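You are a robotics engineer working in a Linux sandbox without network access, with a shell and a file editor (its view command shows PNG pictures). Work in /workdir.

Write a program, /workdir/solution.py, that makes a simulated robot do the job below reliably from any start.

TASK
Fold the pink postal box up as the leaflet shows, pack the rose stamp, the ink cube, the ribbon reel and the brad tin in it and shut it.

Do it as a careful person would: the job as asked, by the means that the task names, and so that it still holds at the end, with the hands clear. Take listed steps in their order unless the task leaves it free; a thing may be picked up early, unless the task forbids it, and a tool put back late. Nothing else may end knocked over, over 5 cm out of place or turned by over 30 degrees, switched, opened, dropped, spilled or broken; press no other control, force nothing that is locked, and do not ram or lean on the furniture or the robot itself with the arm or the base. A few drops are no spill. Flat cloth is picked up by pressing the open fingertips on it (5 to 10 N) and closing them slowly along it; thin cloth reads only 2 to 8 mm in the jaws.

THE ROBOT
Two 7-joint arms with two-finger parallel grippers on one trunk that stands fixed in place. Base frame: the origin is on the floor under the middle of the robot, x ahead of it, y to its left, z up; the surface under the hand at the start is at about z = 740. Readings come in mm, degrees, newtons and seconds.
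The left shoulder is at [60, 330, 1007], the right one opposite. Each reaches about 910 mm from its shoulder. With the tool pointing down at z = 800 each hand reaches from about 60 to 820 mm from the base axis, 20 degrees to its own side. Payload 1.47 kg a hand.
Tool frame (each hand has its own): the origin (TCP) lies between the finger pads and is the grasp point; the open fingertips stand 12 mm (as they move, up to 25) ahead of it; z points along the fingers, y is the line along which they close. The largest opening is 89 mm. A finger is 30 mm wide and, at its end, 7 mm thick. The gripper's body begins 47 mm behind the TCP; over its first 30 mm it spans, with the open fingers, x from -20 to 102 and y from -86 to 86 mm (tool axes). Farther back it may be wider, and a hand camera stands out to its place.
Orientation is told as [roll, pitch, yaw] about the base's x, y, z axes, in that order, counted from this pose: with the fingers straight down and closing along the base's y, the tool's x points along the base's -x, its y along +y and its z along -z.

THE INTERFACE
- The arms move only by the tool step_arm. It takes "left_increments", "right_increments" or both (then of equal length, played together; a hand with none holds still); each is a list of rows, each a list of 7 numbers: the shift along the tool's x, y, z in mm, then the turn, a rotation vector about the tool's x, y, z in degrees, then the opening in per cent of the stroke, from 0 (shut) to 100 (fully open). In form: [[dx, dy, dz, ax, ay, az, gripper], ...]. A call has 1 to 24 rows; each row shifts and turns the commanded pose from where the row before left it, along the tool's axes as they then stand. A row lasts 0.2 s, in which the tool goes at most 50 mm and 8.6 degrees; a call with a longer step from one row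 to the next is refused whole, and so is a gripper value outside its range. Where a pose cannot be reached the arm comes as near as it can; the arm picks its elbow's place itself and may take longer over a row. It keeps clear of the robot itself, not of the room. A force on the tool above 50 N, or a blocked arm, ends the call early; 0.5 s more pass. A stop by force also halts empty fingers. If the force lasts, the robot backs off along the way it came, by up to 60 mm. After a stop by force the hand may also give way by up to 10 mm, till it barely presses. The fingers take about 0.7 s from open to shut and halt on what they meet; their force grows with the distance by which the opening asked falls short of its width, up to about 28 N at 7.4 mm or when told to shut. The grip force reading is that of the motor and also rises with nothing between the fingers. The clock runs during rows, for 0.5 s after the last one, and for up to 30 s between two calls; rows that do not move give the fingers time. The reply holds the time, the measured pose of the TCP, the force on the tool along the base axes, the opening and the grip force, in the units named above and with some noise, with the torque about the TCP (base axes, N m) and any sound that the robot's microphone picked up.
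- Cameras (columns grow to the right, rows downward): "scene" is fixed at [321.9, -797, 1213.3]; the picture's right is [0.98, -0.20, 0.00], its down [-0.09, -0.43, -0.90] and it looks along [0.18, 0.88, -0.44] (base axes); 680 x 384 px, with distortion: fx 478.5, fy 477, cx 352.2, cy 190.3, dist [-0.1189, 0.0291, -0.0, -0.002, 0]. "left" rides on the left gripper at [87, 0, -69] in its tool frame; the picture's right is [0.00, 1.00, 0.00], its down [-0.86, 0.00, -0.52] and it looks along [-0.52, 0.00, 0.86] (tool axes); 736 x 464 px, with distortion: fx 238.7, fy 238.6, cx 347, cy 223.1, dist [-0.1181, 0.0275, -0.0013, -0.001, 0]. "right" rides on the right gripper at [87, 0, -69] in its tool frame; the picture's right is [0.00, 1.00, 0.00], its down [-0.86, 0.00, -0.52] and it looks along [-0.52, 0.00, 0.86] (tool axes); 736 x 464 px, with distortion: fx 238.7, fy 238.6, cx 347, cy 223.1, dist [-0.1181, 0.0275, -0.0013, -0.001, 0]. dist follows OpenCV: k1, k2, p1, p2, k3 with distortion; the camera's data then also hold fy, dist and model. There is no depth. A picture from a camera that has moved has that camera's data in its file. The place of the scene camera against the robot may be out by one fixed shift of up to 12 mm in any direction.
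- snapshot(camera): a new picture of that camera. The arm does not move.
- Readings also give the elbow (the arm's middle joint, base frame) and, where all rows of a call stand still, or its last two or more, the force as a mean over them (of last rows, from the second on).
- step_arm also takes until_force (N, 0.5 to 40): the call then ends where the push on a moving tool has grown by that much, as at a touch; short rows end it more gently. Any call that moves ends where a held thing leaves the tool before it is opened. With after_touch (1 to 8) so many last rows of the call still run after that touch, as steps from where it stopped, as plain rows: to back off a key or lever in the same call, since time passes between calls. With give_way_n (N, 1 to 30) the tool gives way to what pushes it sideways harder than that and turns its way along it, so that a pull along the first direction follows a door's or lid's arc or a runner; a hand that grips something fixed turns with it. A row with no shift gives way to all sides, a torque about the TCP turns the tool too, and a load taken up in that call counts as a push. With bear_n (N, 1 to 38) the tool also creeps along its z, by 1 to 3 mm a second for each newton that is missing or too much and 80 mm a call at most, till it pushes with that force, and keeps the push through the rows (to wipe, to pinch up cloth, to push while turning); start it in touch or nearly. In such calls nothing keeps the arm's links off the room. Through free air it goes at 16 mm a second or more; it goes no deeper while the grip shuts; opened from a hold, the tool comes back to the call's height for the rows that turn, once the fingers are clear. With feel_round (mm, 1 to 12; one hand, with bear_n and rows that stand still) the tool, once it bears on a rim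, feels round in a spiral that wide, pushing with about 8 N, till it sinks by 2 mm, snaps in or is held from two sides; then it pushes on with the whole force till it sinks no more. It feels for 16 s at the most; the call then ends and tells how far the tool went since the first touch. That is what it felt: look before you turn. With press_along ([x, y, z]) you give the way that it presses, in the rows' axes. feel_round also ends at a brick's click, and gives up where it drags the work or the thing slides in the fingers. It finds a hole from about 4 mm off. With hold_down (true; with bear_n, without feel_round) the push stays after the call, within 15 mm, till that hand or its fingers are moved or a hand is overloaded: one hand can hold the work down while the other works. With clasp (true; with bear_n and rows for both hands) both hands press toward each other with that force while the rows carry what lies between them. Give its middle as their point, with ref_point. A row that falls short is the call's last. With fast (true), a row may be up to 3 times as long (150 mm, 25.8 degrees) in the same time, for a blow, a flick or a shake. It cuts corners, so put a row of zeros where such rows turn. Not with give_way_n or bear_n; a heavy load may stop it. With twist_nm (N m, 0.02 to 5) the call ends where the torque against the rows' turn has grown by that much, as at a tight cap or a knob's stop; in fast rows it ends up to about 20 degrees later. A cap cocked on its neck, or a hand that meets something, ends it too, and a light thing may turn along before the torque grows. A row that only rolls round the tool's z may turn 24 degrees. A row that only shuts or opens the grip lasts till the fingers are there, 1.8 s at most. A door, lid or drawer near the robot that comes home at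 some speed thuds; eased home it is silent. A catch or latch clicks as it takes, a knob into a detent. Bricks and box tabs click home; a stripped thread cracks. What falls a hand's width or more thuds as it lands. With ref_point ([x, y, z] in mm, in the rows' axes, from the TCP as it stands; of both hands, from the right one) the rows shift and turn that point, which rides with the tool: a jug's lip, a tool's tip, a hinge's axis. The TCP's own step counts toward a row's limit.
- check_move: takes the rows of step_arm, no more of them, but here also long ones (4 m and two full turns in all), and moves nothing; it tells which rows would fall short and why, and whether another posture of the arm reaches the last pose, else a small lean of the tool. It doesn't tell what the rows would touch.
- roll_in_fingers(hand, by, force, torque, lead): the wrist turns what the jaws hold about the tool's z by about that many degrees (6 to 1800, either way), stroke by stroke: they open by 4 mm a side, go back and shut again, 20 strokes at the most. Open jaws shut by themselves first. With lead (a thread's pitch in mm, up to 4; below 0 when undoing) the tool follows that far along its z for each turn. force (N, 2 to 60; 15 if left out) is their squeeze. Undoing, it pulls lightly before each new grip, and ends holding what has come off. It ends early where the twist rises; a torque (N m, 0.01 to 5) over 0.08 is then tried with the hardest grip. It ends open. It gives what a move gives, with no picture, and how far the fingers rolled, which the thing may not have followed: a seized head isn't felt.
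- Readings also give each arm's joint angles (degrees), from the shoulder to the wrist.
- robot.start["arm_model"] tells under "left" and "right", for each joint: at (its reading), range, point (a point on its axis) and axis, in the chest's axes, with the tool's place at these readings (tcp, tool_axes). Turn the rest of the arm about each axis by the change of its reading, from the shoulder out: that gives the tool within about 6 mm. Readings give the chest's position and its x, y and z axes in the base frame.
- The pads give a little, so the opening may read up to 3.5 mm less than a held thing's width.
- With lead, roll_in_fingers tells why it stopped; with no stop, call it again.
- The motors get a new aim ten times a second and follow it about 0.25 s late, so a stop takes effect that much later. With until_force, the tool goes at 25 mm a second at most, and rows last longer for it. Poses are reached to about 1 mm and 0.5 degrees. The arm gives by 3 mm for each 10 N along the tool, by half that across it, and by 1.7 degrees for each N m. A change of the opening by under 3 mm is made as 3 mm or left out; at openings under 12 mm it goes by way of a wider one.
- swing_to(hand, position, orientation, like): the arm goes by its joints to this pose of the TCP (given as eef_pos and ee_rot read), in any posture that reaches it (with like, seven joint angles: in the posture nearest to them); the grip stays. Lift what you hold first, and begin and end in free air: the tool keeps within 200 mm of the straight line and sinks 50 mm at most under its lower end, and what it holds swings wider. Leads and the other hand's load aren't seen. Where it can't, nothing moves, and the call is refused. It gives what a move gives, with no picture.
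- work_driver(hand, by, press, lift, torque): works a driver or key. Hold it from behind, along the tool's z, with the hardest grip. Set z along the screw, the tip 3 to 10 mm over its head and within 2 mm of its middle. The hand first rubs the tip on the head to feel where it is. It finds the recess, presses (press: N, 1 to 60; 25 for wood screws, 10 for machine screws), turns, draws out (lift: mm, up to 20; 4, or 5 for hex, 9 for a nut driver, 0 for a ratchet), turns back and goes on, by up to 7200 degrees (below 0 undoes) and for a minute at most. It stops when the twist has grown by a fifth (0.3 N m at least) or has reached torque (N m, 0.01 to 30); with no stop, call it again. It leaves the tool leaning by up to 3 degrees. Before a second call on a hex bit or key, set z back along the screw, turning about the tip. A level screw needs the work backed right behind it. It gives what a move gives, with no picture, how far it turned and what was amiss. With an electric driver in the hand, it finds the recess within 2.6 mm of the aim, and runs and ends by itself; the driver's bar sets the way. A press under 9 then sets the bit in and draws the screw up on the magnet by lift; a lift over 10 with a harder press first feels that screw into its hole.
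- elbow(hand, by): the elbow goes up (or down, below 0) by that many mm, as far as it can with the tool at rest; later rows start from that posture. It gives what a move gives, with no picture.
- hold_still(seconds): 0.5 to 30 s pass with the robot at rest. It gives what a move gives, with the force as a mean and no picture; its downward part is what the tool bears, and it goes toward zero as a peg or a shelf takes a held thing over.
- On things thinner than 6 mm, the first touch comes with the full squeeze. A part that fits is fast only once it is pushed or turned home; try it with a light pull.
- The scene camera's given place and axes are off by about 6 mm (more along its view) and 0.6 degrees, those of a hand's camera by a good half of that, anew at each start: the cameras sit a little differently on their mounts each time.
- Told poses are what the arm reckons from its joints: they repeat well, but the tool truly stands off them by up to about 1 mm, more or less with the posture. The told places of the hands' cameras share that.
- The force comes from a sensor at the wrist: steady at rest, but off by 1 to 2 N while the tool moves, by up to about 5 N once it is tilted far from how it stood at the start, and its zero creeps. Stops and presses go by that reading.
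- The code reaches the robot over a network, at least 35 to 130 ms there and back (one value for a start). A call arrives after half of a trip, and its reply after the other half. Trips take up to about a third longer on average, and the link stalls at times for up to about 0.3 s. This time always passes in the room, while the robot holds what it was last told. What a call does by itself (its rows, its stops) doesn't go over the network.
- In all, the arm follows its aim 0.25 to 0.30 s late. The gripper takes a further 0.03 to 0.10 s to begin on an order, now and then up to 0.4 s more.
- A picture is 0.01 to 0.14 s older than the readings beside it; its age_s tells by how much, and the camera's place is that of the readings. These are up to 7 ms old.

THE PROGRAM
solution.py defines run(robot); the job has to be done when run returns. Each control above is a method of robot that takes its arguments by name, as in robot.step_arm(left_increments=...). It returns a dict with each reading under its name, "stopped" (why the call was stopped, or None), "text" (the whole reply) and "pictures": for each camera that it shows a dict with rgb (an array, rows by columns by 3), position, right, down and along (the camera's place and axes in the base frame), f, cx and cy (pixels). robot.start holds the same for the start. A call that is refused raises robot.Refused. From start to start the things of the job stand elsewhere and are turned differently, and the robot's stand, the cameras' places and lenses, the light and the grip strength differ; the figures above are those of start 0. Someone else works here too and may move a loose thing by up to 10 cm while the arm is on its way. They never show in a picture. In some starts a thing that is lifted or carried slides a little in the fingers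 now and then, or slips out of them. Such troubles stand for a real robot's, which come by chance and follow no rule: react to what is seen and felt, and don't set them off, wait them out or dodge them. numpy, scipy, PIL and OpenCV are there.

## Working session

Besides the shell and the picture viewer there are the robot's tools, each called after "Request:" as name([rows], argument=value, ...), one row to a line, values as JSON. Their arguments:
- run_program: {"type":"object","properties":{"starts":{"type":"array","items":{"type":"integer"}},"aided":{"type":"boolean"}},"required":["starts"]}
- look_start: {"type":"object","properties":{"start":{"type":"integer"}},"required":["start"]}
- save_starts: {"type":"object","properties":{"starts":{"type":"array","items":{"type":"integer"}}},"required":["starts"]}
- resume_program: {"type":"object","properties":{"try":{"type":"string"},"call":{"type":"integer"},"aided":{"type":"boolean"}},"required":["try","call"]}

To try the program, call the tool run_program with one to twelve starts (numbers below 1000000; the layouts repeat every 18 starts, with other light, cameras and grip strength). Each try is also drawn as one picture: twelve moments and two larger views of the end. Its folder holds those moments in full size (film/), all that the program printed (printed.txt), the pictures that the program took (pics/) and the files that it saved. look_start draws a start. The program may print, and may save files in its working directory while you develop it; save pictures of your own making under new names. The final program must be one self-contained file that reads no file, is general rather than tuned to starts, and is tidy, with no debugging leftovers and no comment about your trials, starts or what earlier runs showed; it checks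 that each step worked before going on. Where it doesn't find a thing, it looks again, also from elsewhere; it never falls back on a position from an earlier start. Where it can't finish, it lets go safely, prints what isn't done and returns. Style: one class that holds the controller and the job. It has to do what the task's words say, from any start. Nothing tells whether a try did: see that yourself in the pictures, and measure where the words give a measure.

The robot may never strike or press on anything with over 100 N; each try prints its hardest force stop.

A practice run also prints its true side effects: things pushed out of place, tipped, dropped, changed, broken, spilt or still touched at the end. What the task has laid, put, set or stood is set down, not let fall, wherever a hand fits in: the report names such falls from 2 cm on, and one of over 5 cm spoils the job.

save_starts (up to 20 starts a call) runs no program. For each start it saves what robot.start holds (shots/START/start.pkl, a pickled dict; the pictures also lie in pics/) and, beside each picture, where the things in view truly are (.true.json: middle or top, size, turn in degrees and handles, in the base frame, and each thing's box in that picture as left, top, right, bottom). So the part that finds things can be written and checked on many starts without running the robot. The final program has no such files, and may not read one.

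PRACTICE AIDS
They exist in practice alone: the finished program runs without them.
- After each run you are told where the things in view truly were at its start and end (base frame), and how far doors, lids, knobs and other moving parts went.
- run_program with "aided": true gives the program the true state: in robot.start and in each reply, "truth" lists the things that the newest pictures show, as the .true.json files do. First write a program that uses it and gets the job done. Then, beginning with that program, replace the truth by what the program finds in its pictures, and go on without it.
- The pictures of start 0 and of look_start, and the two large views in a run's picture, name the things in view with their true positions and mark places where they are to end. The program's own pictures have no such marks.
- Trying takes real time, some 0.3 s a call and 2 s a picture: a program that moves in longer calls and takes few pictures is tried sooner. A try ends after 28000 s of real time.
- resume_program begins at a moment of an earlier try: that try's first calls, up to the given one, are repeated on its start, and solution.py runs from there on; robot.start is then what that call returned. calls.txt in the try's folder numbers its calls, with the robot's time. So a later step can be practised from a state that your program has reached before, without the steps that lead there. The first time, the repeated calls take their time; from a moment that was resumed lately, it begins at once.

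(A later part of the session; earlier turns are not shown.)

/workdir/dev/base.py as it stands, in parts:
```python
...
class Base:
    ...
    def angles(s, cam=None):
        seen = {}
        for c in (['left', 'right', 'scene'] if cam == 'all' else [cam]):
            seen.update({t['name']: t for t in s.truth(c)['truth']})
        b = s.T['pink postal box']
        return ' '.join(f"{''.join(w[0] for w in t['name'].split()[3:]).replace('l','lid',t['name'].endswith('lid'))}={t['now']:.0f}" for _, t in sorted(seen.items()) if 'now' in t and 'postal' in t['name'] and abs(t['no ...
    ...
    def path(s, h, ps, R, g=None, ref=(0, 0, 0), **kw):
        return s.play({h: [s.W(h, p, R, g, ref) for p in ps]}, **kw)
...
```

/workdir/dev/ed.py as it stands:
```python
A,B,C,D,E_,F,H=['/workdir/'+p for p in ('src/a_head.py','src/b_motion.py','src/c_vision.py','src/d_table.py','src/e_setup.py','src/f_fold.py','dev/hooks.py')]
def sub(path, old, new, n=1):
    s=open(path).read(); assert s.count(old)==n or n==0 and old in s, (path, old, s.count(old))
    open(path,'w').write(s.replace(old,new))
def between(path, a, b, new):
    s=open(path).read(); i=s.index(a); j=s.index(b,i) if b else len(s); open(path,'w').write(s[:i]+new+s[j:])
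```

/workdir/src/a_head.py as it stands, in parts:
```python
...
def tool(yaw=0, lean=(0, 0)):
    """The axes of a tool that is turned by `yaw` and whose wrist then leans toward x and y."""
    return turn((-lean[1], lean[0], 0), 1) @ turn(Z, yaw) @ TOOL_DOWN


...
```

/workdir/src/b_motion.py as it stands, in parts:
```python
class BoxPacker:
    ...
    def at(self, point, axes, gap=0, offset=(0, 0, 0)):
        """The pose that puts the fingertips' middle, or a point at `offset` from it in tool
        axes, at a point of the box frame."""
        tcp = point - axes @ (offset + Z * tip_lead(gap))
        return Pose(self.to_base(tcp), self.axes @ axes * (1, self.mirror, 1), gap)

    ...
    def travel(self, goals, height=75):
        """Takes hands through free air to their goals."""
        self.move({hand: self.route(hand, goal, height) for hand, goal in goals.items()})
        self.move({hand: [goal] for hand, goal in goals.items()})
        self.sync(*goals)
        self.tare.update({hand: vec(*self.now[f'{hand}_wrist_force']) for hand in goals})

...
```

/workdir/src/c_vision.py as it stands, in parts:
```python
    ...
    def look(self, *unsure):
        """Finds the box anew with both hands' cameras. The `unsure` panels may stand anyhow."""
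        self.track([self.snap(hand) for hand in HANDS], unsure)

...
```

```bash
cd /workdir; cat src/e_setup.py
```

```text
    # ------------------------------------------------------------------ surveying

    def view_from(self, *viewpoints):
        """Takes pictures with both hands, the right one mirroring the left one's poses."""
        views = []
        for x, y, z, yaw in viewpoints:
            self.travel({hand: Pose(vec(x, y * SIGN[hand], TABLE + z), tool(yaw * SIGN[hand]), 0)
                         for hand in HANDS})
            views += [self.snap(hand) for hand in HANDS]
        return views

    def unwind(self):
        """Brings both arms into the posture from which their wrists can turn as needed."""
        for hand in HANDS:
            like = vec(60, -25, -28, 122, -12, 81, -142)
            if self.now[f'{hand}_joint angles'][0] < -20:
                like[:3] = like[0] - 180, -like[1], like[2] + 180
            self.take(self.robot.swing_to(hand=hand, position=[390, 170 * SIGN[hand], TABLE + 324],
                                          orientation=[0, 0, 0], like=like.tolist()))
            self.sync(hand)

    def survey(self):
        """Finds the blank, the four things, the table's edge and what else stands about."""
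        views = []
        for viewpoints in (SURVEY, WIDER_SURVEY):
            views += self.view_from(*viewpoints)
            place = self.find_blank(views[:2] + views[8:])
            if self.find_things(views) and place is not None:
                break
        else:
            return False
        reverse = abs(wrap(place[2])) > 90
        self.mirror = -1 if reverse else 1
        self.front_hand, self.back_hand = HANDS[::self.mirror]
        self.set_place((*place[:2], wrap(place[2] + 180 * reverse)))
        if self.fit(views, mounts=True, reaches=(14, 10, 6, 4, 3, 2, 2)) < 500:
            return False
        self.find_things(views)
        self.map_table(views)
        return True

    def find_things(self, views):
        """Updates the places of the things that aren't packed. Returns whether all are seen."""
        found = {name: self.spot(name, views) for name in THINGS if not self.packed(name)}
        self.things.update({name: place for name, place in found.items() if place is not None})
        return all(place is not None for place in found.values())

    def recheck(self, *unsure):
        """Looks at the box and the loose things from above, and from elsewhere if need be."""
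        views = self.view_from(*SURVEY[1:3])
        if not self.find_things(views):
            views += self.view_from(SURVEY[3], *WIDER_SURVEY)
            self.find_things(views)
        self.track(views, unsure)

    # ------------------------------------------------------------------ making room

    def room_distance(self, points, place, parts=len(WORK_ROOM)):
        """How far base-frame points lie outside the room that the box takes at `place`."""
        x, y, _ = ((np.c_[points[:, :2] - place[:2], points[:, 0]] @ turn(Z, place[2]))
                   * (1, self.mirror, 1)).T
        x0, x1, y0, y1 = WORK_ROOM[:parts].T[..., None]
        return np.hypot(np.clip(x, x0, x1) - x, np.clip(y, y0, y1) - y).min(0)

    def in_the_way(self, place, parts=len(WORK_ROOM)):
        return [name for name, spot in self.things.items() if not self.packed(name)
                and self.room_distance(spot[None], place, parts)[0] < THINGS[name].radius + 3]

    def choose_place(self):
        """Where both hands reach all round the box, on the table and clear of other things."""
        def cost(place):
            ideal = (((place - (428, 10 * self.mirror, 2 * self.mirror)) / (22, 40, 6)) ** 2).sum()
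            overhang = self.table_edge + 8 - place[0] + 81.5 * np.abs(cos_sin(place[2])).sum()
            crowding = (self.room_distance(clutter, place) < 12).sum()
            return ideal + max(overhang, 0) + min(crowding, 30) + 1.5 * len(self.in_the_way(place))

        clutter = self.clutter[self.clutter[:, 0] < 720]
        places = np.array(list(product(range(395, 480, 10), range(-140, 141, 20), (-8, -4, 0, 4, 8))))
        best = min(places * 1.0, key=cost)
        return self.place if cost(self.place) < cost(best) + .7 else best

    def free_spot(self, name, places):
        """The nearest spot on the table where a thing is out of the box's way at all `places`."""
        spots = self.table_grid(0, 12, (560, 0), (200, 380)).reshape(-1, 3)
        others = [spot[:2] for other, spot in self.things.items() if other != name]
        room = np.min([self.room_distance(spots, place) for place in places], 0) - 10
        gaps = np.min([room, cKDTree(others).query(spots[:, :2])[0] - 30,
                       spots[:, 0] - self.table_edge - 20,
                       cKDTree(np.r_[self.clutter[:, :2], [(0, 0)]]).query(spots[:, :2])[0] - 20], 0)
        away = np.linalg.norm(spots[:, :2] - self.things[name][:2], axis=1)
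        score = np.minimum(gaps, THINGS[name].radius + 15) - away / 40 - (spots[:, 0] - 640).clip(0) / 5
        return self.to_box(spots[score.argmax()])

    def make_room(self, place):
        """Moves aside the things that the box would meet on its way to `place` or need room there."""
        places = np.linspace(self.place, place, 12)
        names = self.in_the_way(place) + [name for stage in places for name in self.in_the_way(stage, 4)]
        for name in dict.fromkeys(names):
            self.carry(name, self.free_spot(name, places))

    def place_blank(self):
        """Draws the blank by its near wall to where it can be worked on."""
        self.let_go()
        goal = self.choose_place()
        self.make_room(goal)
        if goal is not self.place:
            hand, axes = self.back_hand, tool(-90)
            self.park(self.front_hand)
            self.travel({hand: self.at((-81.5, -20, 75), axes, 36)})
            self.look()
            self.lower(hand, self.at((-81.5, -20, 24), axes, 36))
            if not 1.5 < self.grip(hand, 0) < 6:
                raise RuntimeError('the near wall is not between the fingers')
            path = []
            for stage in np.linspace(self.place, goal, 8)[1:]:
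                self.set_place(stage)
                path.append(self.at((-81.5, -20, 23), axes))
            self.go(hand, *path, step=20)
            self.grip(hand, 30)
        self.recheck()
        self.make_room(self.place)
        return np.linalg.norm((self.place - goal) * (1, .5, 3)) < 25

    # ------------------------------------------------------------------ carrying things

    def plan_carry(self, name, target):
        """Chooses a hand and its poses for taking a thing up and setting it down at `target`."""
        def grasp(point, yaw, lean, gap):
            axes, (c, s) = tool(yaw) @ turn(Y, lean), cos_sin(abs(lean))
            middle = point + Z * max(11, 3 + 7 * c + 15 * s)
            return Pose(middle - axes[:, 2] * (tip_lead(thing.width) - 7), axes, thing.width + gap)

        def options(point, yaws, lean, gap, enough):
            poses = [grasp(point, yaw, lean, gap) for yaw in yaws]
            rated = [(min(self.clearance(pose, tops), enough) * 10 / enough, pose) for pose in poses]
            return {hand: [(score, bearings(hand, pose.axes)[0], pose) for score, pose in rated
                           if self.reaches(hand, pose) and self.reaches(hand, self.above(pose, 70))]
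                    for hand in HANDS}

        thing, (x, y, yaw), tops = THINGS[name], self.things[name], self.obstacles(name)
        source = vec(x, y, TABLE + 3 * self.packed(name, 30))
        period = 15 if thing.round else 90 if thing.length == thing.width else 180
        plans = []
        for lean in (0, 12, -12, 24, -24, 36, -36):
            takes = options(source, yaw + np.arange(0, 360, period), lean, 20, 10)
            puts = options(self.to_base(target), self.place[2] + np.arange(0, 360, 15), lean, 8, 3.5)
            for hand in HANDS:
                present = bearings(hand, self.told[hand].axes)[0]
                effort = .15 * abs(lean) + np.linalg.norm(self.told[hand].position - source) / 200
                plans += [(take[0] + put[0] - effort - (abs(take[1] - put[1]) + abs(take[1] - present)) / 100,
                           hand, take[2], put[2]) for take, put in product(takes[hand], puts[hand])]
        if not plans:
            raise RuntimeError(f'the {name} is out of reach')
        return max(plans, key=lambda plan: plan[0])[1:]

    @staticmethod
    def above(pose, height):
        return pose._replace(position=pose.position + Z * height)

    def sight(self, hand, name, middle, floor=0, reach=150):
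        """Looks for a thing near a spot from where the hand is and, as glare or the fingers
        may hide it, then from higher up and to the sides."""
        start = self.told[hand]
        for shift in (0, 0, 0), (-70, 0, 90), (0, 90 * SIGN[hand], 90):
            if any(shift):
                self.travel({hand: start._replace(position=start.position + shift)})
            seen = self.spot(name, [self.snap(hand)], 1.5, floor, middle=middle[:2], reach=(reach, reach))
            if seen is not None:
                self.things[name] = seen
                return True
        return False

    def aim_at(self, name, target):
        """Brings a hand over a thing and looks, till the thing is seen right under it."""
        hand, take, put = self.plan_carry(name, target)
        for _ in range(4):
            self.park(HANDS[hand == 'left'])
            self.travel({hand: self.above(take, 55)})
            if not self.sight(hand, name, self.things[name], 3 * self.packed(name, 30)):
                break
            before = (hand, take)
            hand, take, put = self.plan_carry(name, target)
            if (hand == before[0] and np.linalg.norm(take.position - before[1].position) < 15
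                    and abs(take.axes - before[1].axes).max() < .3):
                return hand, take, put
        raise RuntimeError(f'the {name} is not where it was')

    def carry(self, name, target):
        """Takes a thing up and sets it down at a point of the box frame."""
        self.let_go()
        hand, take, put = self.aim_at(name, target)
        width = THINGS[name].width
        self.travel({hand: self.above(take, 55)})
        self.go(hand, self.above(take, 26))
        self.lower(hand, take)
        if abs(self.grip(hand, width - 10) - width + 1.5) > 5:
            raise RuntimeError(f'the {name} is not between the fingers')
        take, put = (pose._replace(gap=width - 10) for pose in (take, put))
        self.carrying, self.way_back = name, (hand, take)
        x, y, _ = self.to_box(take.position)
        self.go(hand, self.above(take, 30), step=20)
        if y < -90 and target[1] > -90:
            self.travel({hand: take._replace(position=self.to_base((max(x, 190), -50, 100)))})
        self.set_down(hand, put)
        self.things[name] = vec(*self.to_base(target)[:2], self.things[name][2]
                                + bearings(hand, put.axes)[0] - bearings(hand, take.axes)[0])
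        return hand

    def set_down(self, hand, pose):
        """Lowers the carried thing till it stands, and lets go of it."""
        width = THINGS[self.carrying].width
        self.travel({hand: self.above(pose, 65)})
        if self.pose(hand).gap < width - 7:
            raise RuntimeError(f'the {self.carrying} has slipped')
        self.go(hand, self.above(pose, 14), step=20)
        self.go(hand, self.above(pose, -3), step=2, until_force=2.5)
        self.carrying = None
        self.grip(hand, width + 8)
        self.go(hand, self.above(self.told[hand], 30), self.above(self.told[hand], 70), step=20)

    def packed(self, name, slack=0):
        """Whether a thing lies in the box, clear of where the wings and the flap go."""
        if name not in self.things or not self.tray_made:
            return False
        thing, place = THINGS[name], self.things[name]
        x, y, _ = self.to_box(vec(*place[:2], TABLE))
        c, s = np.abs(cos_sin(place[2] - self.place[2]))
        across, along = ((thing.radius,) * 2 if thing.round else
                         (vec(c, s) * thing.length + vec(s, c) * thing.width) / 2)
        return abs(x) + across < 73 + slack and -80 - slack < y - along and y + along < 64 + slack

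    def pack(self, name):
        """Sets a thing down in the box, as near its berth as the others allow."""
        if not self.packed(name):
            radius = THINGS[name].radius
            spots = np.array(list(product(np.linspace(radius - 68, 68 - radius, 21),
                                          np.linspace(radius - 66, 58 - radius, 21), [3])))
            cost = np.linalg.norm(spots[:, :2] - THINGS[name].berth, axis=1)
            for other, place in self.things.items():
                if other != name:
                    gaps = np.linalg.norm(self.to_base(spots)[:, :2] - place[:2], axis=1)
                    cost += 30 * (radius + THINGS[other].radius + 4 - gaps).clip(0)
            self.look_inside(self.carry(name, spots[cost.argmin()]))
        return self.packed(name)

    def look_inside(self, hand):
        """Sees where the things that should be in the box lie."""
        yaw = bearings(hand, self.told[hand].axes)[0]
        self.travel({hand: Pose(self.to_base((0, 0, 160)), tool(yaw), STROKE)})
        views = [self.snap(hand)]
        for name in [name for name in THINGS if self.packed(name, 30)]:
            seen = self.spot(name, views, 1.5, 3, middle=self.place[:2], reach=(110, 110))
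            if seen is not None:
                self.things[name] = seen
            elif not self.sight(hand, name, self.place, 3, 110):
                del self.things[name]
                raise RuntimeError(f'the {name} is not seen in the box')
```

```bash
cd /workdir; cat src/f_fold.py
```

```text
    # ------------------------------------------------------------------ holding the box

    def hold_floor(self, hand, spot):
        """Presses the box's floor to the table with fingertips that lean out of the way."""
        if self.holding == (hand, spot) and self.force(hand)[2] > 20:
            return
        self.let_go()
        axes = tool(180, (0, 35 * np.sign(spot[1])))
        self.travel({hand: self.at((*spot, 75), axes)})
        self.look()
        self.go(hand, self.at((*spot, 75), axes), self.at((*spot, 14), axes))
        self.holding = (hand, spot)
        self.go(hand, self.at((*spot, -4), axes), step=4, until_force=3)
        for force in (28, 32):
            self.go(hand, self.bearing(hand, Z * force), step=5)
        if self.force(hand)[2] < 22 or not 0 < self.tip(hand)[2] < 11:
            raise RuntimeError("the fingertips don't bear on the box's floor")

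    def hold_front(self):
        """Takes the front wall between the fingers and holds the tray down by it."""
        hand, axes = self.front_hand, tool(180)
        if self.holding != (hand, 'front'):
            self.let_go()
            self.travel({hand: self.at((0, 78.3, 75), axes, 32)})
            self.look()
            self.go(hand, self.at((0, 78.3, 60), axes, 32))
            self.lower(hand, self.at((0, 78.3, 22), axes, 32))
            self.holding = (hand, 'front')
            if not 7 < self.grip(hand, 0) < 14:
                raise RuntimeError('the front wall is not between the fingers')
        self.go(hand, self.loaded(hand, self.at((0, 78.3, 22), axes), Z * 10))

    def let_go(self):
        """Takes the hand that holds the box off it."""
        if self.holding:
            (hand, spot), self.holding = self.holding, None
            if spot == 'front':
                self.go(hand, self.bearing(hand, np.zeros(3)))
                self.grip(hand, 32)
            self.withdraw(hand, 100)

    # ------------------------------------------------------------------ folding the tray

    def finger_back(self, crease, out, axes):
        """For a shut upright hand: a function that gives the pose with its back so far out
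        from a crease and its tip so high."""
        offset = np.round(-out @ axes) * 7
        return lambda far, high: self.at(crease + out * far + Z * high, axes, 0, offset)

    def lift_edge(self, hand, crease, out, width, axes, push, stiffness, top):
        """Raises a flat panel: the back of a finger slides over the table against its cut
        edge, presses on that and swings about the crease. Returns the table's height."""
        def arc(angle):
            c, s = cos_sin(angle)
            bending = min(190, stiffness * angle) / width
            force = (out * c + Z * s) * push + (out * s - Z * c) * bending
            pose = self.shifted(hand, (out * (c - 1) + Z * s) * width)
            return self.loaded(hand, pose, force - self.force(hand))

        finger, holder = self.finger_back(crease, out, axes), self.holding[0]
        self.go(hand, finger(width + 3.5, 75), finger(width + 3.5, 27))
        self.lower(hand, finger(width + 3.5, 3.5))
        self.settle(hand)
        for probe in (0, -1.2, -2.4, -3.6):
            self.go(hand, *[finger(width + 3.5, probe)] * 2)
            if self.force(hand)[2] > 1.5:
                break
        level = self.tip(hand)[2]
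        for _ in range(10):
            felt = self.force(hand) @ out
            if felt > push - 1 or self.tip(hand)[2] > level + 2:
                break
            self.move({hand: [self.bearing(hand, out * min(felt + 4, push + 1) + Z * 3.5)] * 2,
                       holder: [self.bearing(holder, Z * 31 - out * .45 * felt)]})
        self.go(hand, *map(arc, sweep(0, top, 7)))
        self.move({hand: [finger(width + 8, width * cos_sin(top)[1] - 4), finger(width + 8, 7)],
                   holder: [self.bearing(holder, Z * 31)]})
        return level

    def fold_side(self, side):
        """Folds a side wall so far over that it springs back to upright."""
        def on_wall(angle, pushing=True):
            c, s = cos_sin(angle)
            if angle <= 90:
                pose = finger(51 * c + 1.5 * s - np.interp(angle, [30, 60], [2, 0]), max(low, 51 * s - 9))
                force = out * np.interp(angle, [30, 50, 90], [9, 5, 4])
            else:
                radius = np.interp(angle, [90, 110], [42, 38])
                pose = finger(radius * c + 1.5 * s, 1.5 + radius * s - 1.5 * c)
                force = (out * s - Z * c) * np.interp(angle, [90, 130, 164], [5, 8, 16])
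            return self.loaded(hand, pose, force * pushing)

        out = X * SIGN[side]
        facing_front = side == 'near' and self.to_box(np.zeros(3))[1] < -20
        end = SIGN['front' if facing_front else 'back']
        hand, holder = (self.front_hand, self.back_hand)[::end]
        axes = tool(end * (180 + 90 * SIGN[side]))
        if not self.holding:
            self.park(hand)
        self.hold_floor(holder, (-30 * SIGN[side], -25 * end))
        self.travel({hand: self.at(145 * out + (0, 35 * end, 75), axes)})
        self.look(side)
        low = 5
        if self.angles[side] < 20:
            low = .7 + self.lift_edge(hand, 81.5 * out + 35 * end * Y, out, 51, axes, 13, 11, 34)
        finger = self.finger_back(81.5 * out + 48 * end * Y, out, axes)
        self.go(hand, finger(57, self.tip(hand)[2]), finger(56, low + .5), finger(51, low + .5),
                *map(on_wall, (12, 19, 26, 34, 42, 52)))
        if self.angles[side] < 50 and self.force(hand) @ out < 1.5:
            self.go(hand, finger(30, 65))
            return False
        self.go(hand, *map(on_wall, (64, 77, 90, *sweep(90, 164, 12))))
        self.wait(5)
        self.go(hand, *(on_wall(angle, False) for angle in (140, 122, 105, 98, 92, 86, 80, 70)),
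                finger(24, 75))
        self.angles.update({side: 89, f'{side} back ear': -24, f'{side} front ear': -24})
        self.look(side, f'{side} back ear', f'{side} front ear')
        return self.angles[side] > 82

    def fold_ear(self, side, end):
        """Sweeps an ear far in, so that it springs back to square with its wall."""
        def on_ear(angle, height):
            c, s = cos_sin(angle)
            outside = 1.5 + 15 * abs(c) + 12 * abs(s)
            return finger(85 - 36 * s + outside * c, 78.3 + 36 * c + outside * s, height)

        def finger(x, y, z):
            return self.at((x * SIGN[side], y * SIGN[end], z), axes)

        name, axes = f'{side} {end} ear', tool(180, (0, 10 * SIGN[end]))
        hand, holder = (self.front_hand, self.back_hand)[::SIGN[end]]
        self.hold_floor(holder, (-30, 25) if end == 'back' else (0, -40))
        start = min(self.angles[name], 0) - 15
        self.travel({hand: on_ear(start, 75)})
        self.go(hand, on_ear(start, 55))
        self.lower(hand, on_ear(start, 27), 6)
        self.go(hand, *(on_ear(angle, np.interp(angle, [0, 60], [27, 19]))
                        for angle in sweep(start, 158, 16)))
        self.wait(4)
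        path = [on_ear(angle, 19) for angle in sweep(158, 65, 24)]
        if end == 'front':
            path += [finger(120, 118, 32), *(finger(x, 60, 38) for x in (122, 106, 99, 95, 95, 99, 103, 112))]
        self.go(hand, *path, self.above(path[-1], 75 - self.to_box(path[-1].position)[2] + 24))
        self.angles[name] = 90
        self.look(name)
        return 80 < self.angles[name] < 105

    def roll_front(self):
        """Raises the front wall, rolls the inner wall over the ears and clicks its tabs home."""
        def raising(angle):
            (c, s), radius = cos_sin(angle), np.interp(angle, [18, 41, 70], [63, 65, 68])
            return self.loaded(hand, finger(radius * c, 1.5 + radius * s), (Y * s - Z * c) * 3.5)

        def jaws(inner, height, gap):
            return self.at((30, inner + gap / 2, height), tool(180, (15, 0)), gap)

        def rolling(angle, radius, outer=None):
            c, s = cos_sin(angle)
            inner, height = 80 - radius * s + 1.5 * c, 63 + radius * c + 1.5 * s
            return jaws(inner + 7, height, 0) if outer is None else jaws(inner, height, outer - inner)

        def on_rim(height, force=0):
            return self.loaded(helper, self.at((-58, 77, height), tool(-90, (0, -20))), Z * force)

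        def press_rim(force):
            if abs(self.force(helper)[2] - force) > 3:
                self.go(helper, *[self.bearing(helper, Z * force)] * 2)

        hand, helper = self.front_hand, self.back_hand
        self.hold_floor(helper, (0, -40))
        finger = self.finger_back(vec(30, 81.5, 0), Y, tool(180))
        self.travel({hand: finger(115, 75)})
        self.look('front', 'inner')
        if self.angles['front'] < 30:
            if self.angles['inner'] < 20:
                self.lift_edge(hand, vec(30, 139.4, 0), Y, 51.7, tool(180), 10, 4, 76)
            self.go(hand, *(finger(y - 81.5, z) for y, z in
                            [(199, 7), (192, 6), (183, 8), (176, 13), (167, 17), (154, 18), (143, 20)]))
            if self.force(hand)[1] < 2:
                self.go(hand, finger(90, 25), finger(115, 75))
                return False
            self.go(hand, *map(raising, (25, 33, 42, 55, 68, 81)), jaws(77, 76, 0), jaws(62, 76, 0))
        else:
            self.travel({hand: jaws(85, 95, 0)})
            self.go(hand, jaws(72, 80, 0))
        self.go(hand, rolling(75, 38))
        self.go(hand, *(jaws(50.7, 74.3, gap) for gap in (9, 18, 27, 36, 48)))
        for stage in ((95, 33, 98), (115, 33, 93), (135, 34, 86), (155, 35, 84)):
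            self.go(hand, rolling(*stage), step=6)
            if self.force(hand)[2] > 22:
                raise RuntimeError('the inner wall jams')
        self.go(hand, jaws(67, 28, 16), step=3)
        self.let_go()
        self.go(helper, self.at((-58, -40, 90), tool(-110, (0, -30))),
                self.at((-58, 40, 85), tool(-90, (0, -20))), on_rim(70), on_rim(62))
        self.settle(helper)
        self.sounds = ''
        for height, force, gap in ((58, 8, 15), (56, 16, 13), (55, 22, 11), (54, 28, 9)):
            self.move({helper: [on_rim(height, force)] * 2,
                       hand: [jaws(82.7 - gap, height - 31, gap)] * 2})
        for force, gap in ((36, 9), (41, 9), (42, 7), (42, 5)):
            for height in (22, 18, 14):
                if 'click' not in self.sounds:
                    press_rim(force)
                    self.go(hand, *[jaws(73.7, height, gap)] * 2)
            if 'click' in self.sounds:
                break
            self.go(hand, *[jaws(70, 23, 14)] * 2, *[jaws(73.7, 23, gap)] * 3)
        clicked = 'click' in self.sounds
        if clicked:
            self.go(hand, *[jaws(69, 20, 18)] * 2)
            press_rim(36)
            self.wait(4)
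        self.go(helper, on_rim(60), self.at((-58, 0, 110), tool(-90, (0, -20))))
        if clicked:
            self.travel({helper: self.at((0, -130, 170), tool(-135))})
            self.go(hand, *[jaws(62, 20, 32)] * 2, jaws(62, 90, 32))
            self.angles.update(front=90, rim=90, inner=90)
        else:
            self.angles.update(front=90, rim=18, inner=130)
            self.hold_floor(helper, (0, -40))
            self.grip(hand, 70)
            self.go(hand, jaws(50, 120, 70))
            self.angles.update(front=50, inner=75)
        self.look('front')
        if clicked and self.angles['front'] > 75:
            self.angles.update(dict.fromkeys(self.loose, 90))
            self.loose, self.tray_made = [], True
        return self.tray_made

    # ------------------------------------------------------------------ folding the lid

    def raise_back(self):
        """Tips the tray to get a finger under the lid, and swings lid and back wall upright."""
        def tipped(angle):
            tilt = turn(X, -angle)
            return self.at(83 * Y + tilt @ (0, -4.7, 22), tilt @ tool(180))

        def under_lid(angle, radius=220):
            _, along, inward = lid_frame(angle)
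            clear = 1.5 + 7 * abs(cos_sin(angle - 45)[0])
            return self.at(along * radius - inward * clear + (0, -81.5, 1.5), axes)

        hand, axes = self.back_hand, tool(-180, (0, -45))
        self.hold_front()
        self.travel({hand: self.at((0, -365, 70), axes)})
        self.look('back')
        self.go(self.front_hand, *map(tipped, (0, 3, 6, 9, 12, 14)))
        self.go(hand, self.at((0, -360, 19), axes), self.at((0, -302, 19), axes), step=20)
        self.go(self.front_hand, *map(tipped, (10, 6, 3, 0)))
        self.hold_front()
        self.go(hand, *map(under_lid, sweep(8, 98, 10)))
        self.wait(3)
        self.go(hand, *map(under_lid, sweep(98, 30, 12)), under_lid(26, 290))
        self.travel({hand: self.at((0, -350, 210), tool(-180, (0, -30)))})
        self.angles['back'] = 35
        self.look('back', 'lid')
        return self.angles['back'] > 25

    def fold_wing(self, side):
        """Pinches a wing and rolls it so far that it springs back to square with the lid."""
        def on_wing(angle, gap, distance=120):
            c, s = cos_sin(angle)
            out = X * SIGN[side] * c + inward * s
            point = crease + X * SIGN[side] * 77 + along * distance + out * 43
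            return self.at(point, tool_along(out * SIGN[side], -along), gap)

        hand, name = self.back_hand, f'{side} wing'
        self.hold_front()
        crease, along, inward = lid_frame(self.angles['back'], self.angles['lid'])
        start = self.angles[name]
        self.travel({hand: on_wing(start, 50, 230)})
        self.go(hand, on_wing(start, 50), step=30)
        self.grip(hand, 0)
        most = 154 if start < 90 else 28
        self.go(hand, *(on_wing(angle, 0) for angle in sweep(start, most, 8)))
        self.wait(6)
        self.go(hand, *(on_wing(angle, 0) for angle in sweep(most, 90, 8)))
        self.grip(hand, 36)
        self.go(hand, on_wing(90, 36, 235))
        self.travel({hand: self.at((0, -330, 230), tool(-180, (0, -30)))})
        self.angles.update({name: 88, 'flap': -20})
        self.look('back', name, 'flap')
        return 83 < self.angles[name] < 96

    def fold_flap(self):
        """Pinches the flap and folds it. It is left a little open, to lock when tucked in."""
        def on_flap(opening, angle, gap, radius=10):
            crease, along, inward = lid_frame(opening, self.angles['lid'])
            c, s = cos_sin(angle)
            out = along * c + inward * s
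            return self.at(crease + along * 152.9 + out * radius, tool_along(X, -out), gap)

        hand, rest, start = self.back_hand, self.angles['back'], self.angles['flap']
        self.hold_front()
        facing = max(start, -10)
        self.travel({hand: on_flap(rest, facing, 62, 80)})
        self.go(hand, on_flap(rest, facing, 62), step=30)
        self.grip(hand, 0)
        self.go(hand, *(on_flap(*stage, 0) for stage in np.linspace((rest, facing), (18, 115), 17)))
        self.wait(4)
        self.go(hand, *(on_flap(*stage, 0) for stage in np.linspace((18, 115), (rest, 67), 8)[1:]))
        self.grip(hand, 28)
        self.go(hand, on_flap(rest, 67, 28, 80))
        self.travel({hand: self.at((0, -330, 250), tool(-180, (0, -30)))})
        self.angles.update(back=rest - 3, flap=65)
        self.look('back', 'flap')
        return 55 < self.angles['flap'] < 78

    def shut(self):
        """Swings the lid over against a backstop, tucks the flap in and presses the lid home."""
        def front_tip(point, lean):
            return self.at(point, tool(180, (0, lean)), 0, (0, 7, 0))

        def on_lid(angle, distance, lean, gap=0):
            crease, along, inward = lid_frame(min(angle, 89), max(angle - 89, 0))
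            axes = tool(-180, (0, -lean))
            corners = [-Y * (gap / 2 + 7), -Y * (gap / 2 if gap else -7)]
            offset = max(corners, key=lambda corner: axes @ corner @ inward)
            return self.at(crease + along * distance - inward * 1.5, axes, gap, offset)

        def astride(angle):
            crease, along, inward = lid_frame(89, angle - 89)
            upper = crease + along * np.interp(angle, [115, 155], [62, 66]) - inward * 1.5
            span = upper - (0, -83.5 - np.interp(angle, [115, 155], [14, 0]), 38)
            gap, lean = np.linalg.norm(span), np.degrees(np.arctan2(span[2], span[1]))
            return self.at(upper, tool(-180, (0, -lean)), gap, -Y * gap / 2)

        def on_flap(angle, flap, radius=21, clear=0):
            crease, along, inward = lid_frame(89, angle - 89)
            c, s = cos_sin(flap)
            return front_tip(crease + along * 152.9 + (along * c + inward * s) * radius
                             + (along * s - inward * c) * (1.5 + clear), 22)

        def press(paths, force):
            if self.move(paths, until_force=force):
                raise RuntimeError('the lid jams')

        front, back = self.front_hand, self.back_hand
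        self.travel({front: front_tip((0, 160, 110), 50), back: on_lid(25, 260, 30)})
        self.look('back')
        low = np.clip(self.angles['back'] - 11, 14, 30)
        self.move({front: [front_tip((0, y, 40), 50) for y in (100, 88, 83.5)],
                   back: [on_lid(low, 220, 60), on_lid(low, 135, 60)]})
        self.go(back, *(on_lid(angle, np.interp(angle, [30, 60, 115], [135, 130, 62]),
                               np.interp(angle, [30, 70, 120], [60, 65, 50]))
                        for angle in sweep(low, 115, 6)))
        self.go(back, *(on_lid(118, 62, 52, gap) for gap in (18, 36, 54, 71)), astride(121))
        press({back: list(map(astride, sweep(121, 155, 4.3)))}, 10)
        self.go(front, front_tip((0, 125, 60), 50), front_tip((0, 135, 120), 30))
        self.angles.update(back=89, lid=62, flap=68)
        self.look('lid')
        reached = np.clip(self.angles['back'] + self.angles['lid'], 130, 165)
        self.move({front: [on_flap(reached, 55, 28, 15)], back: [astride(min(reached + 1, 157))]})
        self.go(front, *(self.loaded(front, on_flap(reached, flap), Y * (flap - 60) / 8)
                         for flap in (65, 75, 85, 93, 101)))
        angles = sweep(reached, 169, 3)
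        press({front: [self.loaded(front, on_flap(angle, 101), Y * 5) for angle in angles],
               back: list(map(astride, angles))}, 14)
        self.go(front, self.shifted(front, (0, 10, 6)), self.shifted(front, (0, 30, 46)))
        self.go(back, *map(astride, (172, 175, 178, 181)), until_force=12)
        self.wait(3)
        self.go(back, self.shifted(back, (0, -8, 10)), self.shifted(back, (0, -48, 70)))
        self.angles.update(back=89, lid=91, flap=88)
        self.travel({front: self.at((15, 150, 170), tool(180)), back: self.at((15, -150, 170), tool(-180))})
        self.look('lid', 'back')
        return self.angles['back'] + self.angles['lid'] > 172

    # ------------------------------------------------------------------ the job

    def back_off(self):
        """Sets down what is carried, lets go of the box and takes both hands away."""
        if self.carrying:
            hand, pose = self.way_back
            if self.pose(hand).gap > THINGS[self.carrying].width - 7:
                self.set_down(hand, pose)
            self.carrying = None
        for hand in (self.back_hand, self.front_hand):
            if not self.holding or hand != self.holding[0]:
                if self.pose(hand).gap > 1:
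                    self.grip(hand, min(self.pose(hand).gap + 45, STROKE))
                self.withdraw(hand, 90)
        self.let_go()
        self.park(self.front_hand)
        self.park(self.back_hand)

    def attempt(self, what, step, *arguments):
        """Does a step till its check holds. After a snag it backs off and looks first."""
        snag = None
        for _ in range(5):
            try:
                if snag:
                    self.back_off()
                    if self.things:
                        self.recheck(*self.loose)
                        self.make_room(self.place)
                snag = None
                if step(*arguments):
                    return
            except (RuntimeError, self.robot.Refused) as error:
                snag = error
        raise RuntimeError(f'could not {what}' + (f': {snag}' if snag else ''))

    def steps(self):
        """The job in the leaflet's order."""
        sides = ('far', 'near')
        return [('find the blank and the four things', self.survey),
                ('fold the near side wall', self.fold_side, 'near'),
                ('draw the blank within reach', self.place_blank),
                ('fold the far side wall', self.fold_side, 'far'),
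                *((f'fold the {side} {end} ear', self.fold_ear, side, end)
                  for end in ('back', 'front') for side in sides),
                ('roll the front wall in', self.roll_front),
                ('fold the back wall', self.raise_back),
                *((f'fold the {side} wing', self.fold_wing, side) for side in sides),
                ('fold the flap', self.fold_flap),
                *((f'pack the {name}', self.pack, name) for name in THINGS),
                ('shut the lid', self.shut)]

    def work(self):
        steps = self.steps()
        try:
            self.unwind()
            while steps:
                self.attempt(*steps[0])
                del steps[0]
            print('The box is folded, packed and shut.')
        except (RuntimeError, self.robot.Refused) as error:
            print(f'Stopped: {error}. Not done: ' + ', '.join(step[0] for step in steps) + '.')
            try:
                self.back_off()
            except (RuntimeError, self.robot.Refused) as error:
                print(f'The hands may not be clear: {error}.')


def run(robot):
    BoxPacker(robot).work()
```

```bash
cd /workdir; cat dev/hooks.py dev/build.py dev/lg.py dev/pv.py dev/tt.py
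```

```text
# ================================================================== development hooks
import sys, pickle, base64, zlib, time, traceback
np.set_printoptions(suppress=True, precision=1, linewidth=250)
class Counted:
    def __init__(s, robot): s.r, s.n, s.start, s.Refused, s.truth, s.fresh = robot, 0, robot.start, robot.Refused, {}, {}; s.note(robot.start)
    def note(s, reply):
        s.fresh = {t['name'].replace('pink postal box', '').strip() or 'box': t for t in reply.get('truth', [])}; s.truth.update(s.fresh)
    def __getattr__(s, name):
        def call(**k):
            s.n += 1; reply = getattr(s.r, name)(**k); s.note(reply); return reply
        return call
class Done(BaseException): pass
class Dev(BoxPacker):
    def names(s):
        a, b = ('right', 'left')[::s.mirror]
        m = {'front': 'front wall', 'rim': 'wall top', 'inner': 'inner wall', 'back': 'back wall', 'lid': 'lid', 'flap': 'lid flap'}
        for mine, theirs in (('near', a), ('far', b)):
            m.update({mine: theirs + ' side', mine + ' wing': theirs + ' lid wing', mine + ' back ear': theirs + ' back ear', mine + ' front ear': theirs + ' front ear'})
        return m
    def true_state(s, T):
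        ang = {m: T[t]['now'] for m, t in s.names().items() if t in T}; b = T.get('box')
        return (vec(*b['centre'][:2], wrap(b['yaw'] - 180 * (s.mirror > 0))) if b else None), ang
    @staticmethod
    def short(n): return {'front': 'fw', 'rim': 'wt', 'inner': 'iw', 'back': 'bw', 'lid': 'lid', 'flap': 'fl', 'near': 'N', 'far': 'F'}.get(n) or n[0].upper() + ''.join(w[0] for w in n.split()[1:])
    def out(s, *a): print(*a, file=LOG, flush=True)
    def where(s):
        f, names = sys._getframe(2), []
        while f:
            if f.f_code.co_name not in ('move', 'go', 'take', 'attempt', 'work', 'run', 'look', 'track', '<module>', 'logged', 'check_arrival') and f.f_globals is globals(): names.append(f'{f.f_code.co_name}:{f.f_lineno}')
            f = f.f_back
        return '<'.join([names[0].split(':')[0], names[1]]) if len(names) > 1 and names[0].split(':')[0] in ('travel', 'lower', 'wait', 'grip', 'settle', 'withdraw') else ''.join(names[:1])
    def take(s, reply):
        r = BoxPacker.take(s, reply); place, ang = s.true_state(s.robot.fresh); b = s.robot.fresh.get('box'); hs = []
        for c, h in (('F', s.front_hand), ('K', s.back_hand)):
            v = np.r_[s.tip(h), s.force(h), s.pose(h).gap]
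            if abs(v - LAST.get(c, 1e9)).max() > 1.2: LAST[c] = v; hs.append(c + ','.join(f'{x:.1f}' for x in v[:3]) + (' f' + ','.join(f'{x:.0f}' for x in v[3:6]) if abs(v[3:6]).max() > 1.4 else '') + (f' g{v[6]:.0f}' if v[6] > 1 else ''))
        ch = [f'{s.short(n)}{a:.0f}' for n, a in ang.items() if abs(a - LAST.get(n, 0)) > 1.4 and not LAST.update({n: a})]
        if b and abs(np.r_[place, b['tilt'] or b['centre'][2] - 741] - LAST.get('box', 1e9)).max() > 1.1: LAST['box'] = np.r_[place, b['tilt'] or b['centre'][2] - 741]; ch.append('@' + ','.join(f'{x:.0f}' for x in LAST['box']) + (f" z{b['centre'][2]:.0f}" if b['centre'][2] > 742 else ''))
        s.out(f"{s.robot.n} {s.where()}", *hs, '|', *ch, str(reply.get('heard', ''))[:40], ('STOP ' + ('touch' if 'as was asked' in r else r[8:80])) if r else '')
        print(s.robot.n, round(reply['t']), s.where(), *(np.round(reply[f'{h}_joint angles']).astype(int).tolist() for h in HANDS), file=JOINTS)
        for h in HANDS:
            q = reply[f'{h}_joint angles']
            if (abs(q[6]) > 171 or abs(q[4]) > 171 or abs(q[1]) > 112 or q[3] < 15) and LAST.get(h) != round(q[6] / 4): LAST[h] = round(q[6] / 4); s.out('   LIMIT', h, q)
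        if CONFIG['film'] and re.match(CONFIG['film'], s.where()): s.robot.snapshot(camera=s.front_hand)
        return r
    def check_arrival(s, *hands):
        aims = dict(s.told)
        try: BoxPacker.check_arrival(s, *hands)
        except RuntimeError:
            for h in hands:
                s.out('   SHORT', h, s.to_box(aims[h].position), s.to_box(s.pose(h).position), s.now[f'{h}_joint angles'])
            s.out('   TEXT', ' / '.join(l for l in s.now['text'].split('\n') if not re.match(r'(t|left_[a-z_ ]*|right_[a-z_ ]*|chest [a-z]*|truth):', l))[:400]); raise
    def snap(s, hand):
        v = BoxPacker.snap(s, hand); v['n'] = s.robot.n; v['truth'] = dict(s.robot.fresh); return v
    def state(s): return {k: v for k, v in s.__dict__.items() if k not in ('robot', 'edges', 'now')}
    def track(s, views, unsure=()):
        T = {k: t for v in views for k, t in v['truth'].items()}; place, ang = s.true_state(T)
        rec = dict(pics=[(v['n'], v['hand']) for v in views], unsure=unsure, mirror=s.mirror, mounts=s.mounts, whites=s.whites, place=s.place.copy(), angles=dict(s.angles), creased=list(s.loose), true_place=place, true_angles=ang, where=s.where())
        LOOKS.append(rec); err = ''; t0 = time.process_time()
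        try: BoxPacker.track(s, views, unsure)
        except RuntimeError as e:
            err = str(e)
            if not CONFIG['aid']: s.out('  LOOK failed'); raise
        s.out(f"  LOOK {s.robot.n} cover {s.cover(views):.2f} cpu {time.process_time() - t0:.1f} err {s.place - place if place is not None else None}", ' '.join(f"{s.short(n)}{s.angles[n]:.0f}" + (f"({s.angles[n] - ang[n]:+.0f})" if n in ang else '') for n in s.loose if n in unsure or n in ang and abs(s.angles[n] - ang[n]) > 2.5), err)
        if CONFIG['aid']:
            if place is not None and (abs(s.place - place) > (2.5, 2.5, 1.5)).any(): s.set_place(place); s.out('  OVERRIDE place')
            for n, a in ang.items():
                if abs(s.angles[n] - a) > 4 and n in s.loose: s.angles[n] = a; s.out('  OVERRIDE', n)
    def spot(s, name, views, *a, **k):
        r = BoxPacker.spot(s, name, views, *a, **k); t = {k: t for v in views for k, t in v['truth'].items()}.get(name)
        s.out(f'  SPOT {s.robot.n} {name} {r}', *([t['centre'], t['yaw'], 'tilt', t['tilt']] if t else []), 'BAD' if t and (r is None or np.hypot(*(r[:2] - t['centre'][:2])) > 6) else ''); return r
    def choose_place(s):
        r = BoxPacker.choose_place(s); s.out('  PLACE', r, 'edge', s.table_edge, 'from', s.place); return r
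    def back_off(s):
        s.out('  BACKOFF'); BoxPacker.back_off(s)
    def attempt(s, what, step, *args):
        if CONFIG['until'] and CONFIG['until'] in what: raise Done
        STATES[what] = (s.robot.n, pickle.dumps(Dev.plain(s.state()))); s.out(f'== {what} call {s.robot.n}'); res = []
        def logged(*a):
            if len(res) >= CONFIG['tries']: raise Done
            try: ok = step(*a)
            except Exception as e: res.append(f'!{str(e)[:70]}'); s.out('  SNAG', e); raise
            res.append('ok' if ok else 'no'); s.out('  RESULT', res[-1]); return ok
        try: BoxPacker.attempt(s, what, logged, *args)
        finally:
            if res != ['ok']: print(what, f'[{STATES[what][0]}-{s.robot.n}]', res)
    @staticmethod
    def plain(d):
        d = dict(d); d['told'] = {h: tuple(p) for h, p in d['told'].items()}; d['way_back'] = None; return d
    def unwind(s):
        if not CONFIG['state']: BoxPacker.unwind(s)
    def steps(s):
        steps = BoxPacker.steps(s)
        return steps[[st[0] for st in steps].index(CONFIG['from']):] if CONFIG['state'] else steps
def run(robot):
    global LOG, LOOKS, STATES, LAST, JOINTS
    LOG, LOOKS, STATES, LAST, JOINTS = open('log.txt', 'w'), [], {}, {}, open('joints.txt', 'w', buffering=1); r = Counted(robot)
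    if CONFIG['state']:
        n, st = pickle.loads(zlib.decompress(base64.b64decode(CONFIG['state']))); st = pickle.loads(st); r.start = dict(r.start, arm_model=st['arm_model']); r.n = n
    b = Dev(r)
    if CONFIG['state']: b.__dict__.update(st); b.told = {h: Pose(*p) for h, p in b.told.items()}
    try: b.work()
    except Done: pass
    except Exception: print(traceback.format_exc()[-900:])
    finally:
        pickle.dump(LOOKS, open('looks.pkl', 'wb')); pickle.dump(STATES, open('states.pkl', 'wb'))
        print('end', r.n, 'calls', round(b.now['t']), 's', ' '.join(f'{b.short(n)}{a:.0f}' for n, a in b.true_state(r.truth)[1].items() if abs(a) > .6))
"""build.py [final] [aid=1] [until=word] [tries=n] [resume=RUN_DIR:word]"""
import sys, glob, pickle, base64, zlib
src = ''.join(open(f).read() for f in sorted(glob.glob('/workdir/src/[a-z]_*.py')))
o = dict(a.split('=', 1) if '=' in a else (a, 1) for a in sys.argv[1:])
if 'final' not in o:
    c = dict(aid=int(o.get('aid', 0)), until=o.get('until'), tries=int(o.get('tries', 9)), state=None, film=o.get('film'))
    if 'resume' in o:
        d, w = o['resume'].split(':'); S = pickle.load(open(f'/workdir/runs/{d}/states.pkl', 'rb')); k = [k for k in S if w in k][0]
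        c.update({'from': k, 'state': base64.b64encode(zlib.compress(pickle.dumps(S[k]))).decode()}); print('resume', d, 'call', S[k][0], k)
    src += f'\n\nCONFIG = {c!r}\n' + open('/workdir/dev/hooks.py').read()
open('/workdir/solution.py', 'w').write(src); compile(src, 'solution.py', 'exec')
"""lg.py RUN START [from [to]] [-all] [-g regex]: compact view of a log (at most 70 lines)"""
import sys, re
a = sys.argv[1:]; g = None
if '-g' in a: i = a.index('-g'); g = a[i + 1]; del a[i:i + 2]
al = '-all' in a; a = [x for x in a if x != '-all']
for st in a[1].split(','):
    L = open(f'/workdir/runs/{int(a[0]):03d}_start{st}/log.txt').read().split('\n'); n = 0; out = []; step = ''; on = len(a) < 3
    for l in L:
        m = re.match(r'(\d+) ', l)
        if m: n = int(m[1])
        if len(a) > 2:
            if a[2].isdigit(): on = int(a[2]) <= n <= (int(a[3]) if len(a) > 3 else 1e9)
            elif l.startswith('=='): on = a[2] in l
        if not on: continue
        if g:
            if not re.search(g, l): continue
        elif not al and (re.match(r'\d+ (travel|settle)<\S+ [^|]*\| *$', l) and ' f' not in l or '  SPOT' in l and 'BAD' not in l or l.startswith('  RESULT ok') or re.match(r'\d+ \S+ \| *$', l)): continue
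        out.append(re.sub(' +', ' ', l)[:170].rstrip())
    print(f'--- {st}'); print('\n'.join(out[:70])); 
    if len(out) > 70: print('...', len(out) - 70, 'more')
"""pv.py out.png RUN:START:CALL[:x0,y0,x1,y1] ... : montage of the program's pictures by call number"""
import sys, glob, cv2, numpy as np
def files(d):
    ns = [int(l.split()[0]) for l in open(d + '/calls.txt') if 'snapshot' in l]
    fs = [f for f in sorted(glob.glob(d + '/pics/*.png'), key=lambda f: int(f.split('/')[-1].split('_')[0])) if not f.split('/')[-1].startswith('000')]
    return dict(zip(ns[-len(fs):], fs))
if __name__ == '__main__':
    ims = []
    for a in sys.argv[2:]:
        p = a.split(':'); im = cv2.imread(files(f'/workdir/runs/{int(p[0]):03d}_start{p[1]}')[int(p[2])])
        if len(p) > 3: x0, y0, x1, y1 = map(int, p[3].split(',')); im = im[y0:y1, x0:x1]
        im = cv2.resize(im, (600, 380), interpolation=cv2.INTER_CUBIC); cv2.putText(im, ':'.join(p[:3]), (5, 18), 0, .6, (0, 255, 255), 1); ims.append(im)
    if len(ims) > 1:
        ims += [ims[0] * 0] * (len(ims) % 2); ims = [np.vstack([np.hstack(ims[i:i + 2]) for i in range(0, len(ims), 2)])]
    cv2.imwrite(sys.argv[1], ims[0])
"""tt.py RUN[,RUN] [show=START:CALL,...] : replays recorded looks with the present tracker"""
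import sys, os; sys.path.insert(0, '/workdir/dev')
os.environ['OMP_NUM_THREADS'] = os.environ['OPENBLAS_NUM_THREADS'] = '1'
from off import *
from pv import files
from multiprocessing import Pool
def short(n): return {'front': 'fw', 'rim': 'wt', 'inner': 'iw', 'back': 'bw', 'lid': 'lid', 'flap': 'fl', 'near': 'N', 'far': 'F'}.get(n) or n[0].upper() + ''.join(w[0] for w in n.split()[1:])
TRAY = [n for n in PANELS if n in ('front', 'rim', 'inner', 'near', 'far') or 'ear' in n.split()]
def setup(d, L):
    b = blank(L['mirror']); b.mounts = dict(L['mounts']); b.whites = dict(L['whites']); b.angles = dict(L['angles']); b.loose = list(L['creased']); b.set_place(L['place'])
    if 'back' in b.loose + list(L['unsure']): b.loose = [n for n in b.loose if n not in TRAY]; b.angles.update(dict.fromkeys(TRAY, 90))
    F = files(d); views = [pic(b, F[n][:-4]) for n, h in L['pics']]
    for v, p in zip(views, L.get('poses', [])): v['poses'] = p
    return b, views, [n for n in L['unsure'] if n not in TRAY or 'back' not in b.loose + list(L['unsure'])]
def one(a):
    d, L = a; b, views, unsure = setup(d, L); err = ''
    try: b.track(views, unsure)
    except RuntimeError as e: err = 'FAIL'
    if L['true_place'] is None: return None
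    e = b.place - L['true_place']; e[2] = wrap(e[2])
    return d[-12:].split('_')[0][-2:] + ':' + d.split('start')[1], L['pics'][-1][0], L['where'].split(':')[0], e, {n: (b.angles[n], b.angles[n] - L['true_angles'][n], n in unsure) for n in b.loose if n in L['true_angles']}, b.cover(views), err
if __name__ == '__main__':
    jobs = [(d, L) for r in sys.argv[1].split(',') for d in sorted(glob.glob(f'/workdir/runs/{int(r):03d}_start*')) if os.path.exists(d + '/looks.pkl') for L in pickle.load(open(d + '/looks.pkl', 'rb'))]
    o = dict(a.split('=') for a in sys.argv[2:])
    if 'show' in o:
        ims = []
        for s in o['show'].split(','):
            st, n = s.split(':'); d, L = [(d, L) for d, L in jobs if d.endswith('start' + st) and L['pics'][-1][0] == int(n)][0]
            b, views, unsure = setup(d, L)
            try: b.track(views, unsure)
            except RuntimeError: pass
            if 'true' in o: b.set_place(L['true_place']); b.angles.update(L['true_angles'])
            print(s, b.place - L['true_place'], {short(k): (round(b.angles[k]), round(v)) for k, v in L['true_angles'].items() if abs(b.angles[k] - v) > 3})
            ims.append(np.hstack([overlay(b, v) for v in views[:2]]))
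        cv2.imwrite('/tmp/a.png', np.vstack(ims))
    else:
        if 'only' in o: jobs = [j for j in jobs if re.search(o['only'], j[1]['where'])]
        R = [r for r in Pool(2).map(one, jobs) if r]; E = np.array([r[3] for r in R]); print(len(R), 'mean', E.mean(0), 'sd', E.std(0), 'max', abs(E).max(0), 'min cover', round(min(r[5] for r in R), 2))
        A = {}
        for r in R:
            for n, (a, e, u) in r[4].items(): A.setdefault((short(n) if 'ear' not in n.split() else 'ear' + ('-' if a < 40 else '+')) + '*' * u, []).append(e)
        print(' '.join(f'{k} {np.mean(v):.1f}±{np.std(v):.1f}' for k, v in sorted(A.items())))
        lim = float(o.get('lim', 2.5)); k = 0
        for r in R:
            bad = [f'{short(n)}{a:.0f}({e:+.0f})' for n, (a, e, u) in r[4].items() if abs(e) > (12 if 'ear' in n.split() else 5)]
            if (bad or abs(r[3]).max() > lim or r[6]) and (k := k + 1) < 30: print(r[0], r[1], r[2], r[3].round(1), round(r[5], 2), *bad, r[6])
```

```bash
cd /workdir; cat > /tmp/e.py <<'EOF'
import sys; sys.path.insert(0,'/workdir/dev')
from ed import *
sub(F, """        self.travel({hand: self.at((0, -330, 230), tool(-180, (0, -30)))})
        self.angles.update({name: 88, 'flap': -20})
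        self.look('back', name, 'flap')
""", """        self.angles.update({name: 88, 'flap': -20})
        self.look_at_lid(name, 'flap')
""")
sub(F, """        self.travel({hand: self.at((0, -330, 250), tool(-180, (0, -30)))})
        self.angles.update(back=rest - 3, flap=65)
        self.look('back', 'flap')
""", """        self.angles.update(back=rest - 3, flap=65)
        self.look_at_lid('flap')
""")
sub(F, """        self.travel({hand: self.at((0, -350, 210), tool(-180, (0, -30)))})
        self.angles['back'] = 35
        self.look('back', 'lid')
        return self.angles['back'] > 25
""", """        self.angles['back'] = 35
        self.look_at_lid('lid')
        return self.angles['back'] > 25

    def look_at_lid(self, *unsure):
        \"\"\"Looks from where the edges of the wings and the flap show against the table.\"\"\"
        self.travel({self.back_hand: self.at((0, -235, 235), tool(-90))})
        self.look('back', *unsure)
""")
EOF
python3 /tmp/e.py && python3 dev/build.py final && python3 dev/mock.py 20 21 27 2>&1 | tail -20; python3 dev/build.py aid=0 tries=3 'film=shut|press:'
```

```text
   place [470.29 -68.69   4.46] -> [415. -40.   4.] edge 252.0
   carry ribbon reel [643. -87.   0.] -> [636. 124.] left [135.    -8.49   8.49] 139.0 clear 10 8
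draw the blank within reach            True  38s cpu  1.0 hands 66 table 20 strain [591.  71.] clutter 9
fold the near wing                     True  30s cpu  0.2 hands 99 table 77 strain [375. 221.] clutter 50
   carry rose stamp [643.  54.  18.] -> [379.34  -7.41] left [18. -0. -0.] 94.0 clear 5 5
   carry ink cube [ 655. -150.   81.] -> [446.71  -0.39] right [-189.   -0.   -0.] -146.0 clear 16 4
   carry ribbon reel [636.   124.     4.46] -> [382.73 -71.63] left [109.46  -8.    22.63] 64.0 clear 12 3
   carry brad tin [ 643. -270.    0.] -> [449.07 -65.69] right [-210.    -10.39    6.  ] -221.0 clear 13 5
The box is folded, packed and shut.
21 266 calls 447 s
   place [ 534.98 -225.17  -17.69] -> [445.   0.   0.] edge 352.0
   carry rose stamp [496.  15. 171.] -> [600. 196.] left [171.  -0.  -0.] 177.0 clear 20 50
fold the near wing                     True  30s cpu  0.2 hands 99 table 77 strain [400. 230.] clutter 50
   carry rose stamp [600.   196.   177.31] -> [411.7 -35. ] left [177.31  -0.    -0.  ] 210.0 clear 48 3
   carry ink cube [700.  30.  27.] -> [479.4 -37.3] left [207.   -10.69  -5.45] 165.0 clear 16 4
   carry ribbon reel [712. -57.   0.] -> [410.6  29.3] right [-180.  -24.    0.] -60.0 clear 48 3
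   carry brad tin [ 766. -321.    0.] -> [477.2  28. ] right [-135.     -8.49   -8.49] -135.0 clear 41 5
pack the brad tin                      True  20s cpu  0.9 hands 99 table 59 strain [639.  79.] clutter 16
The box is folded, packed and shut.
27 264 calls 445 s
```

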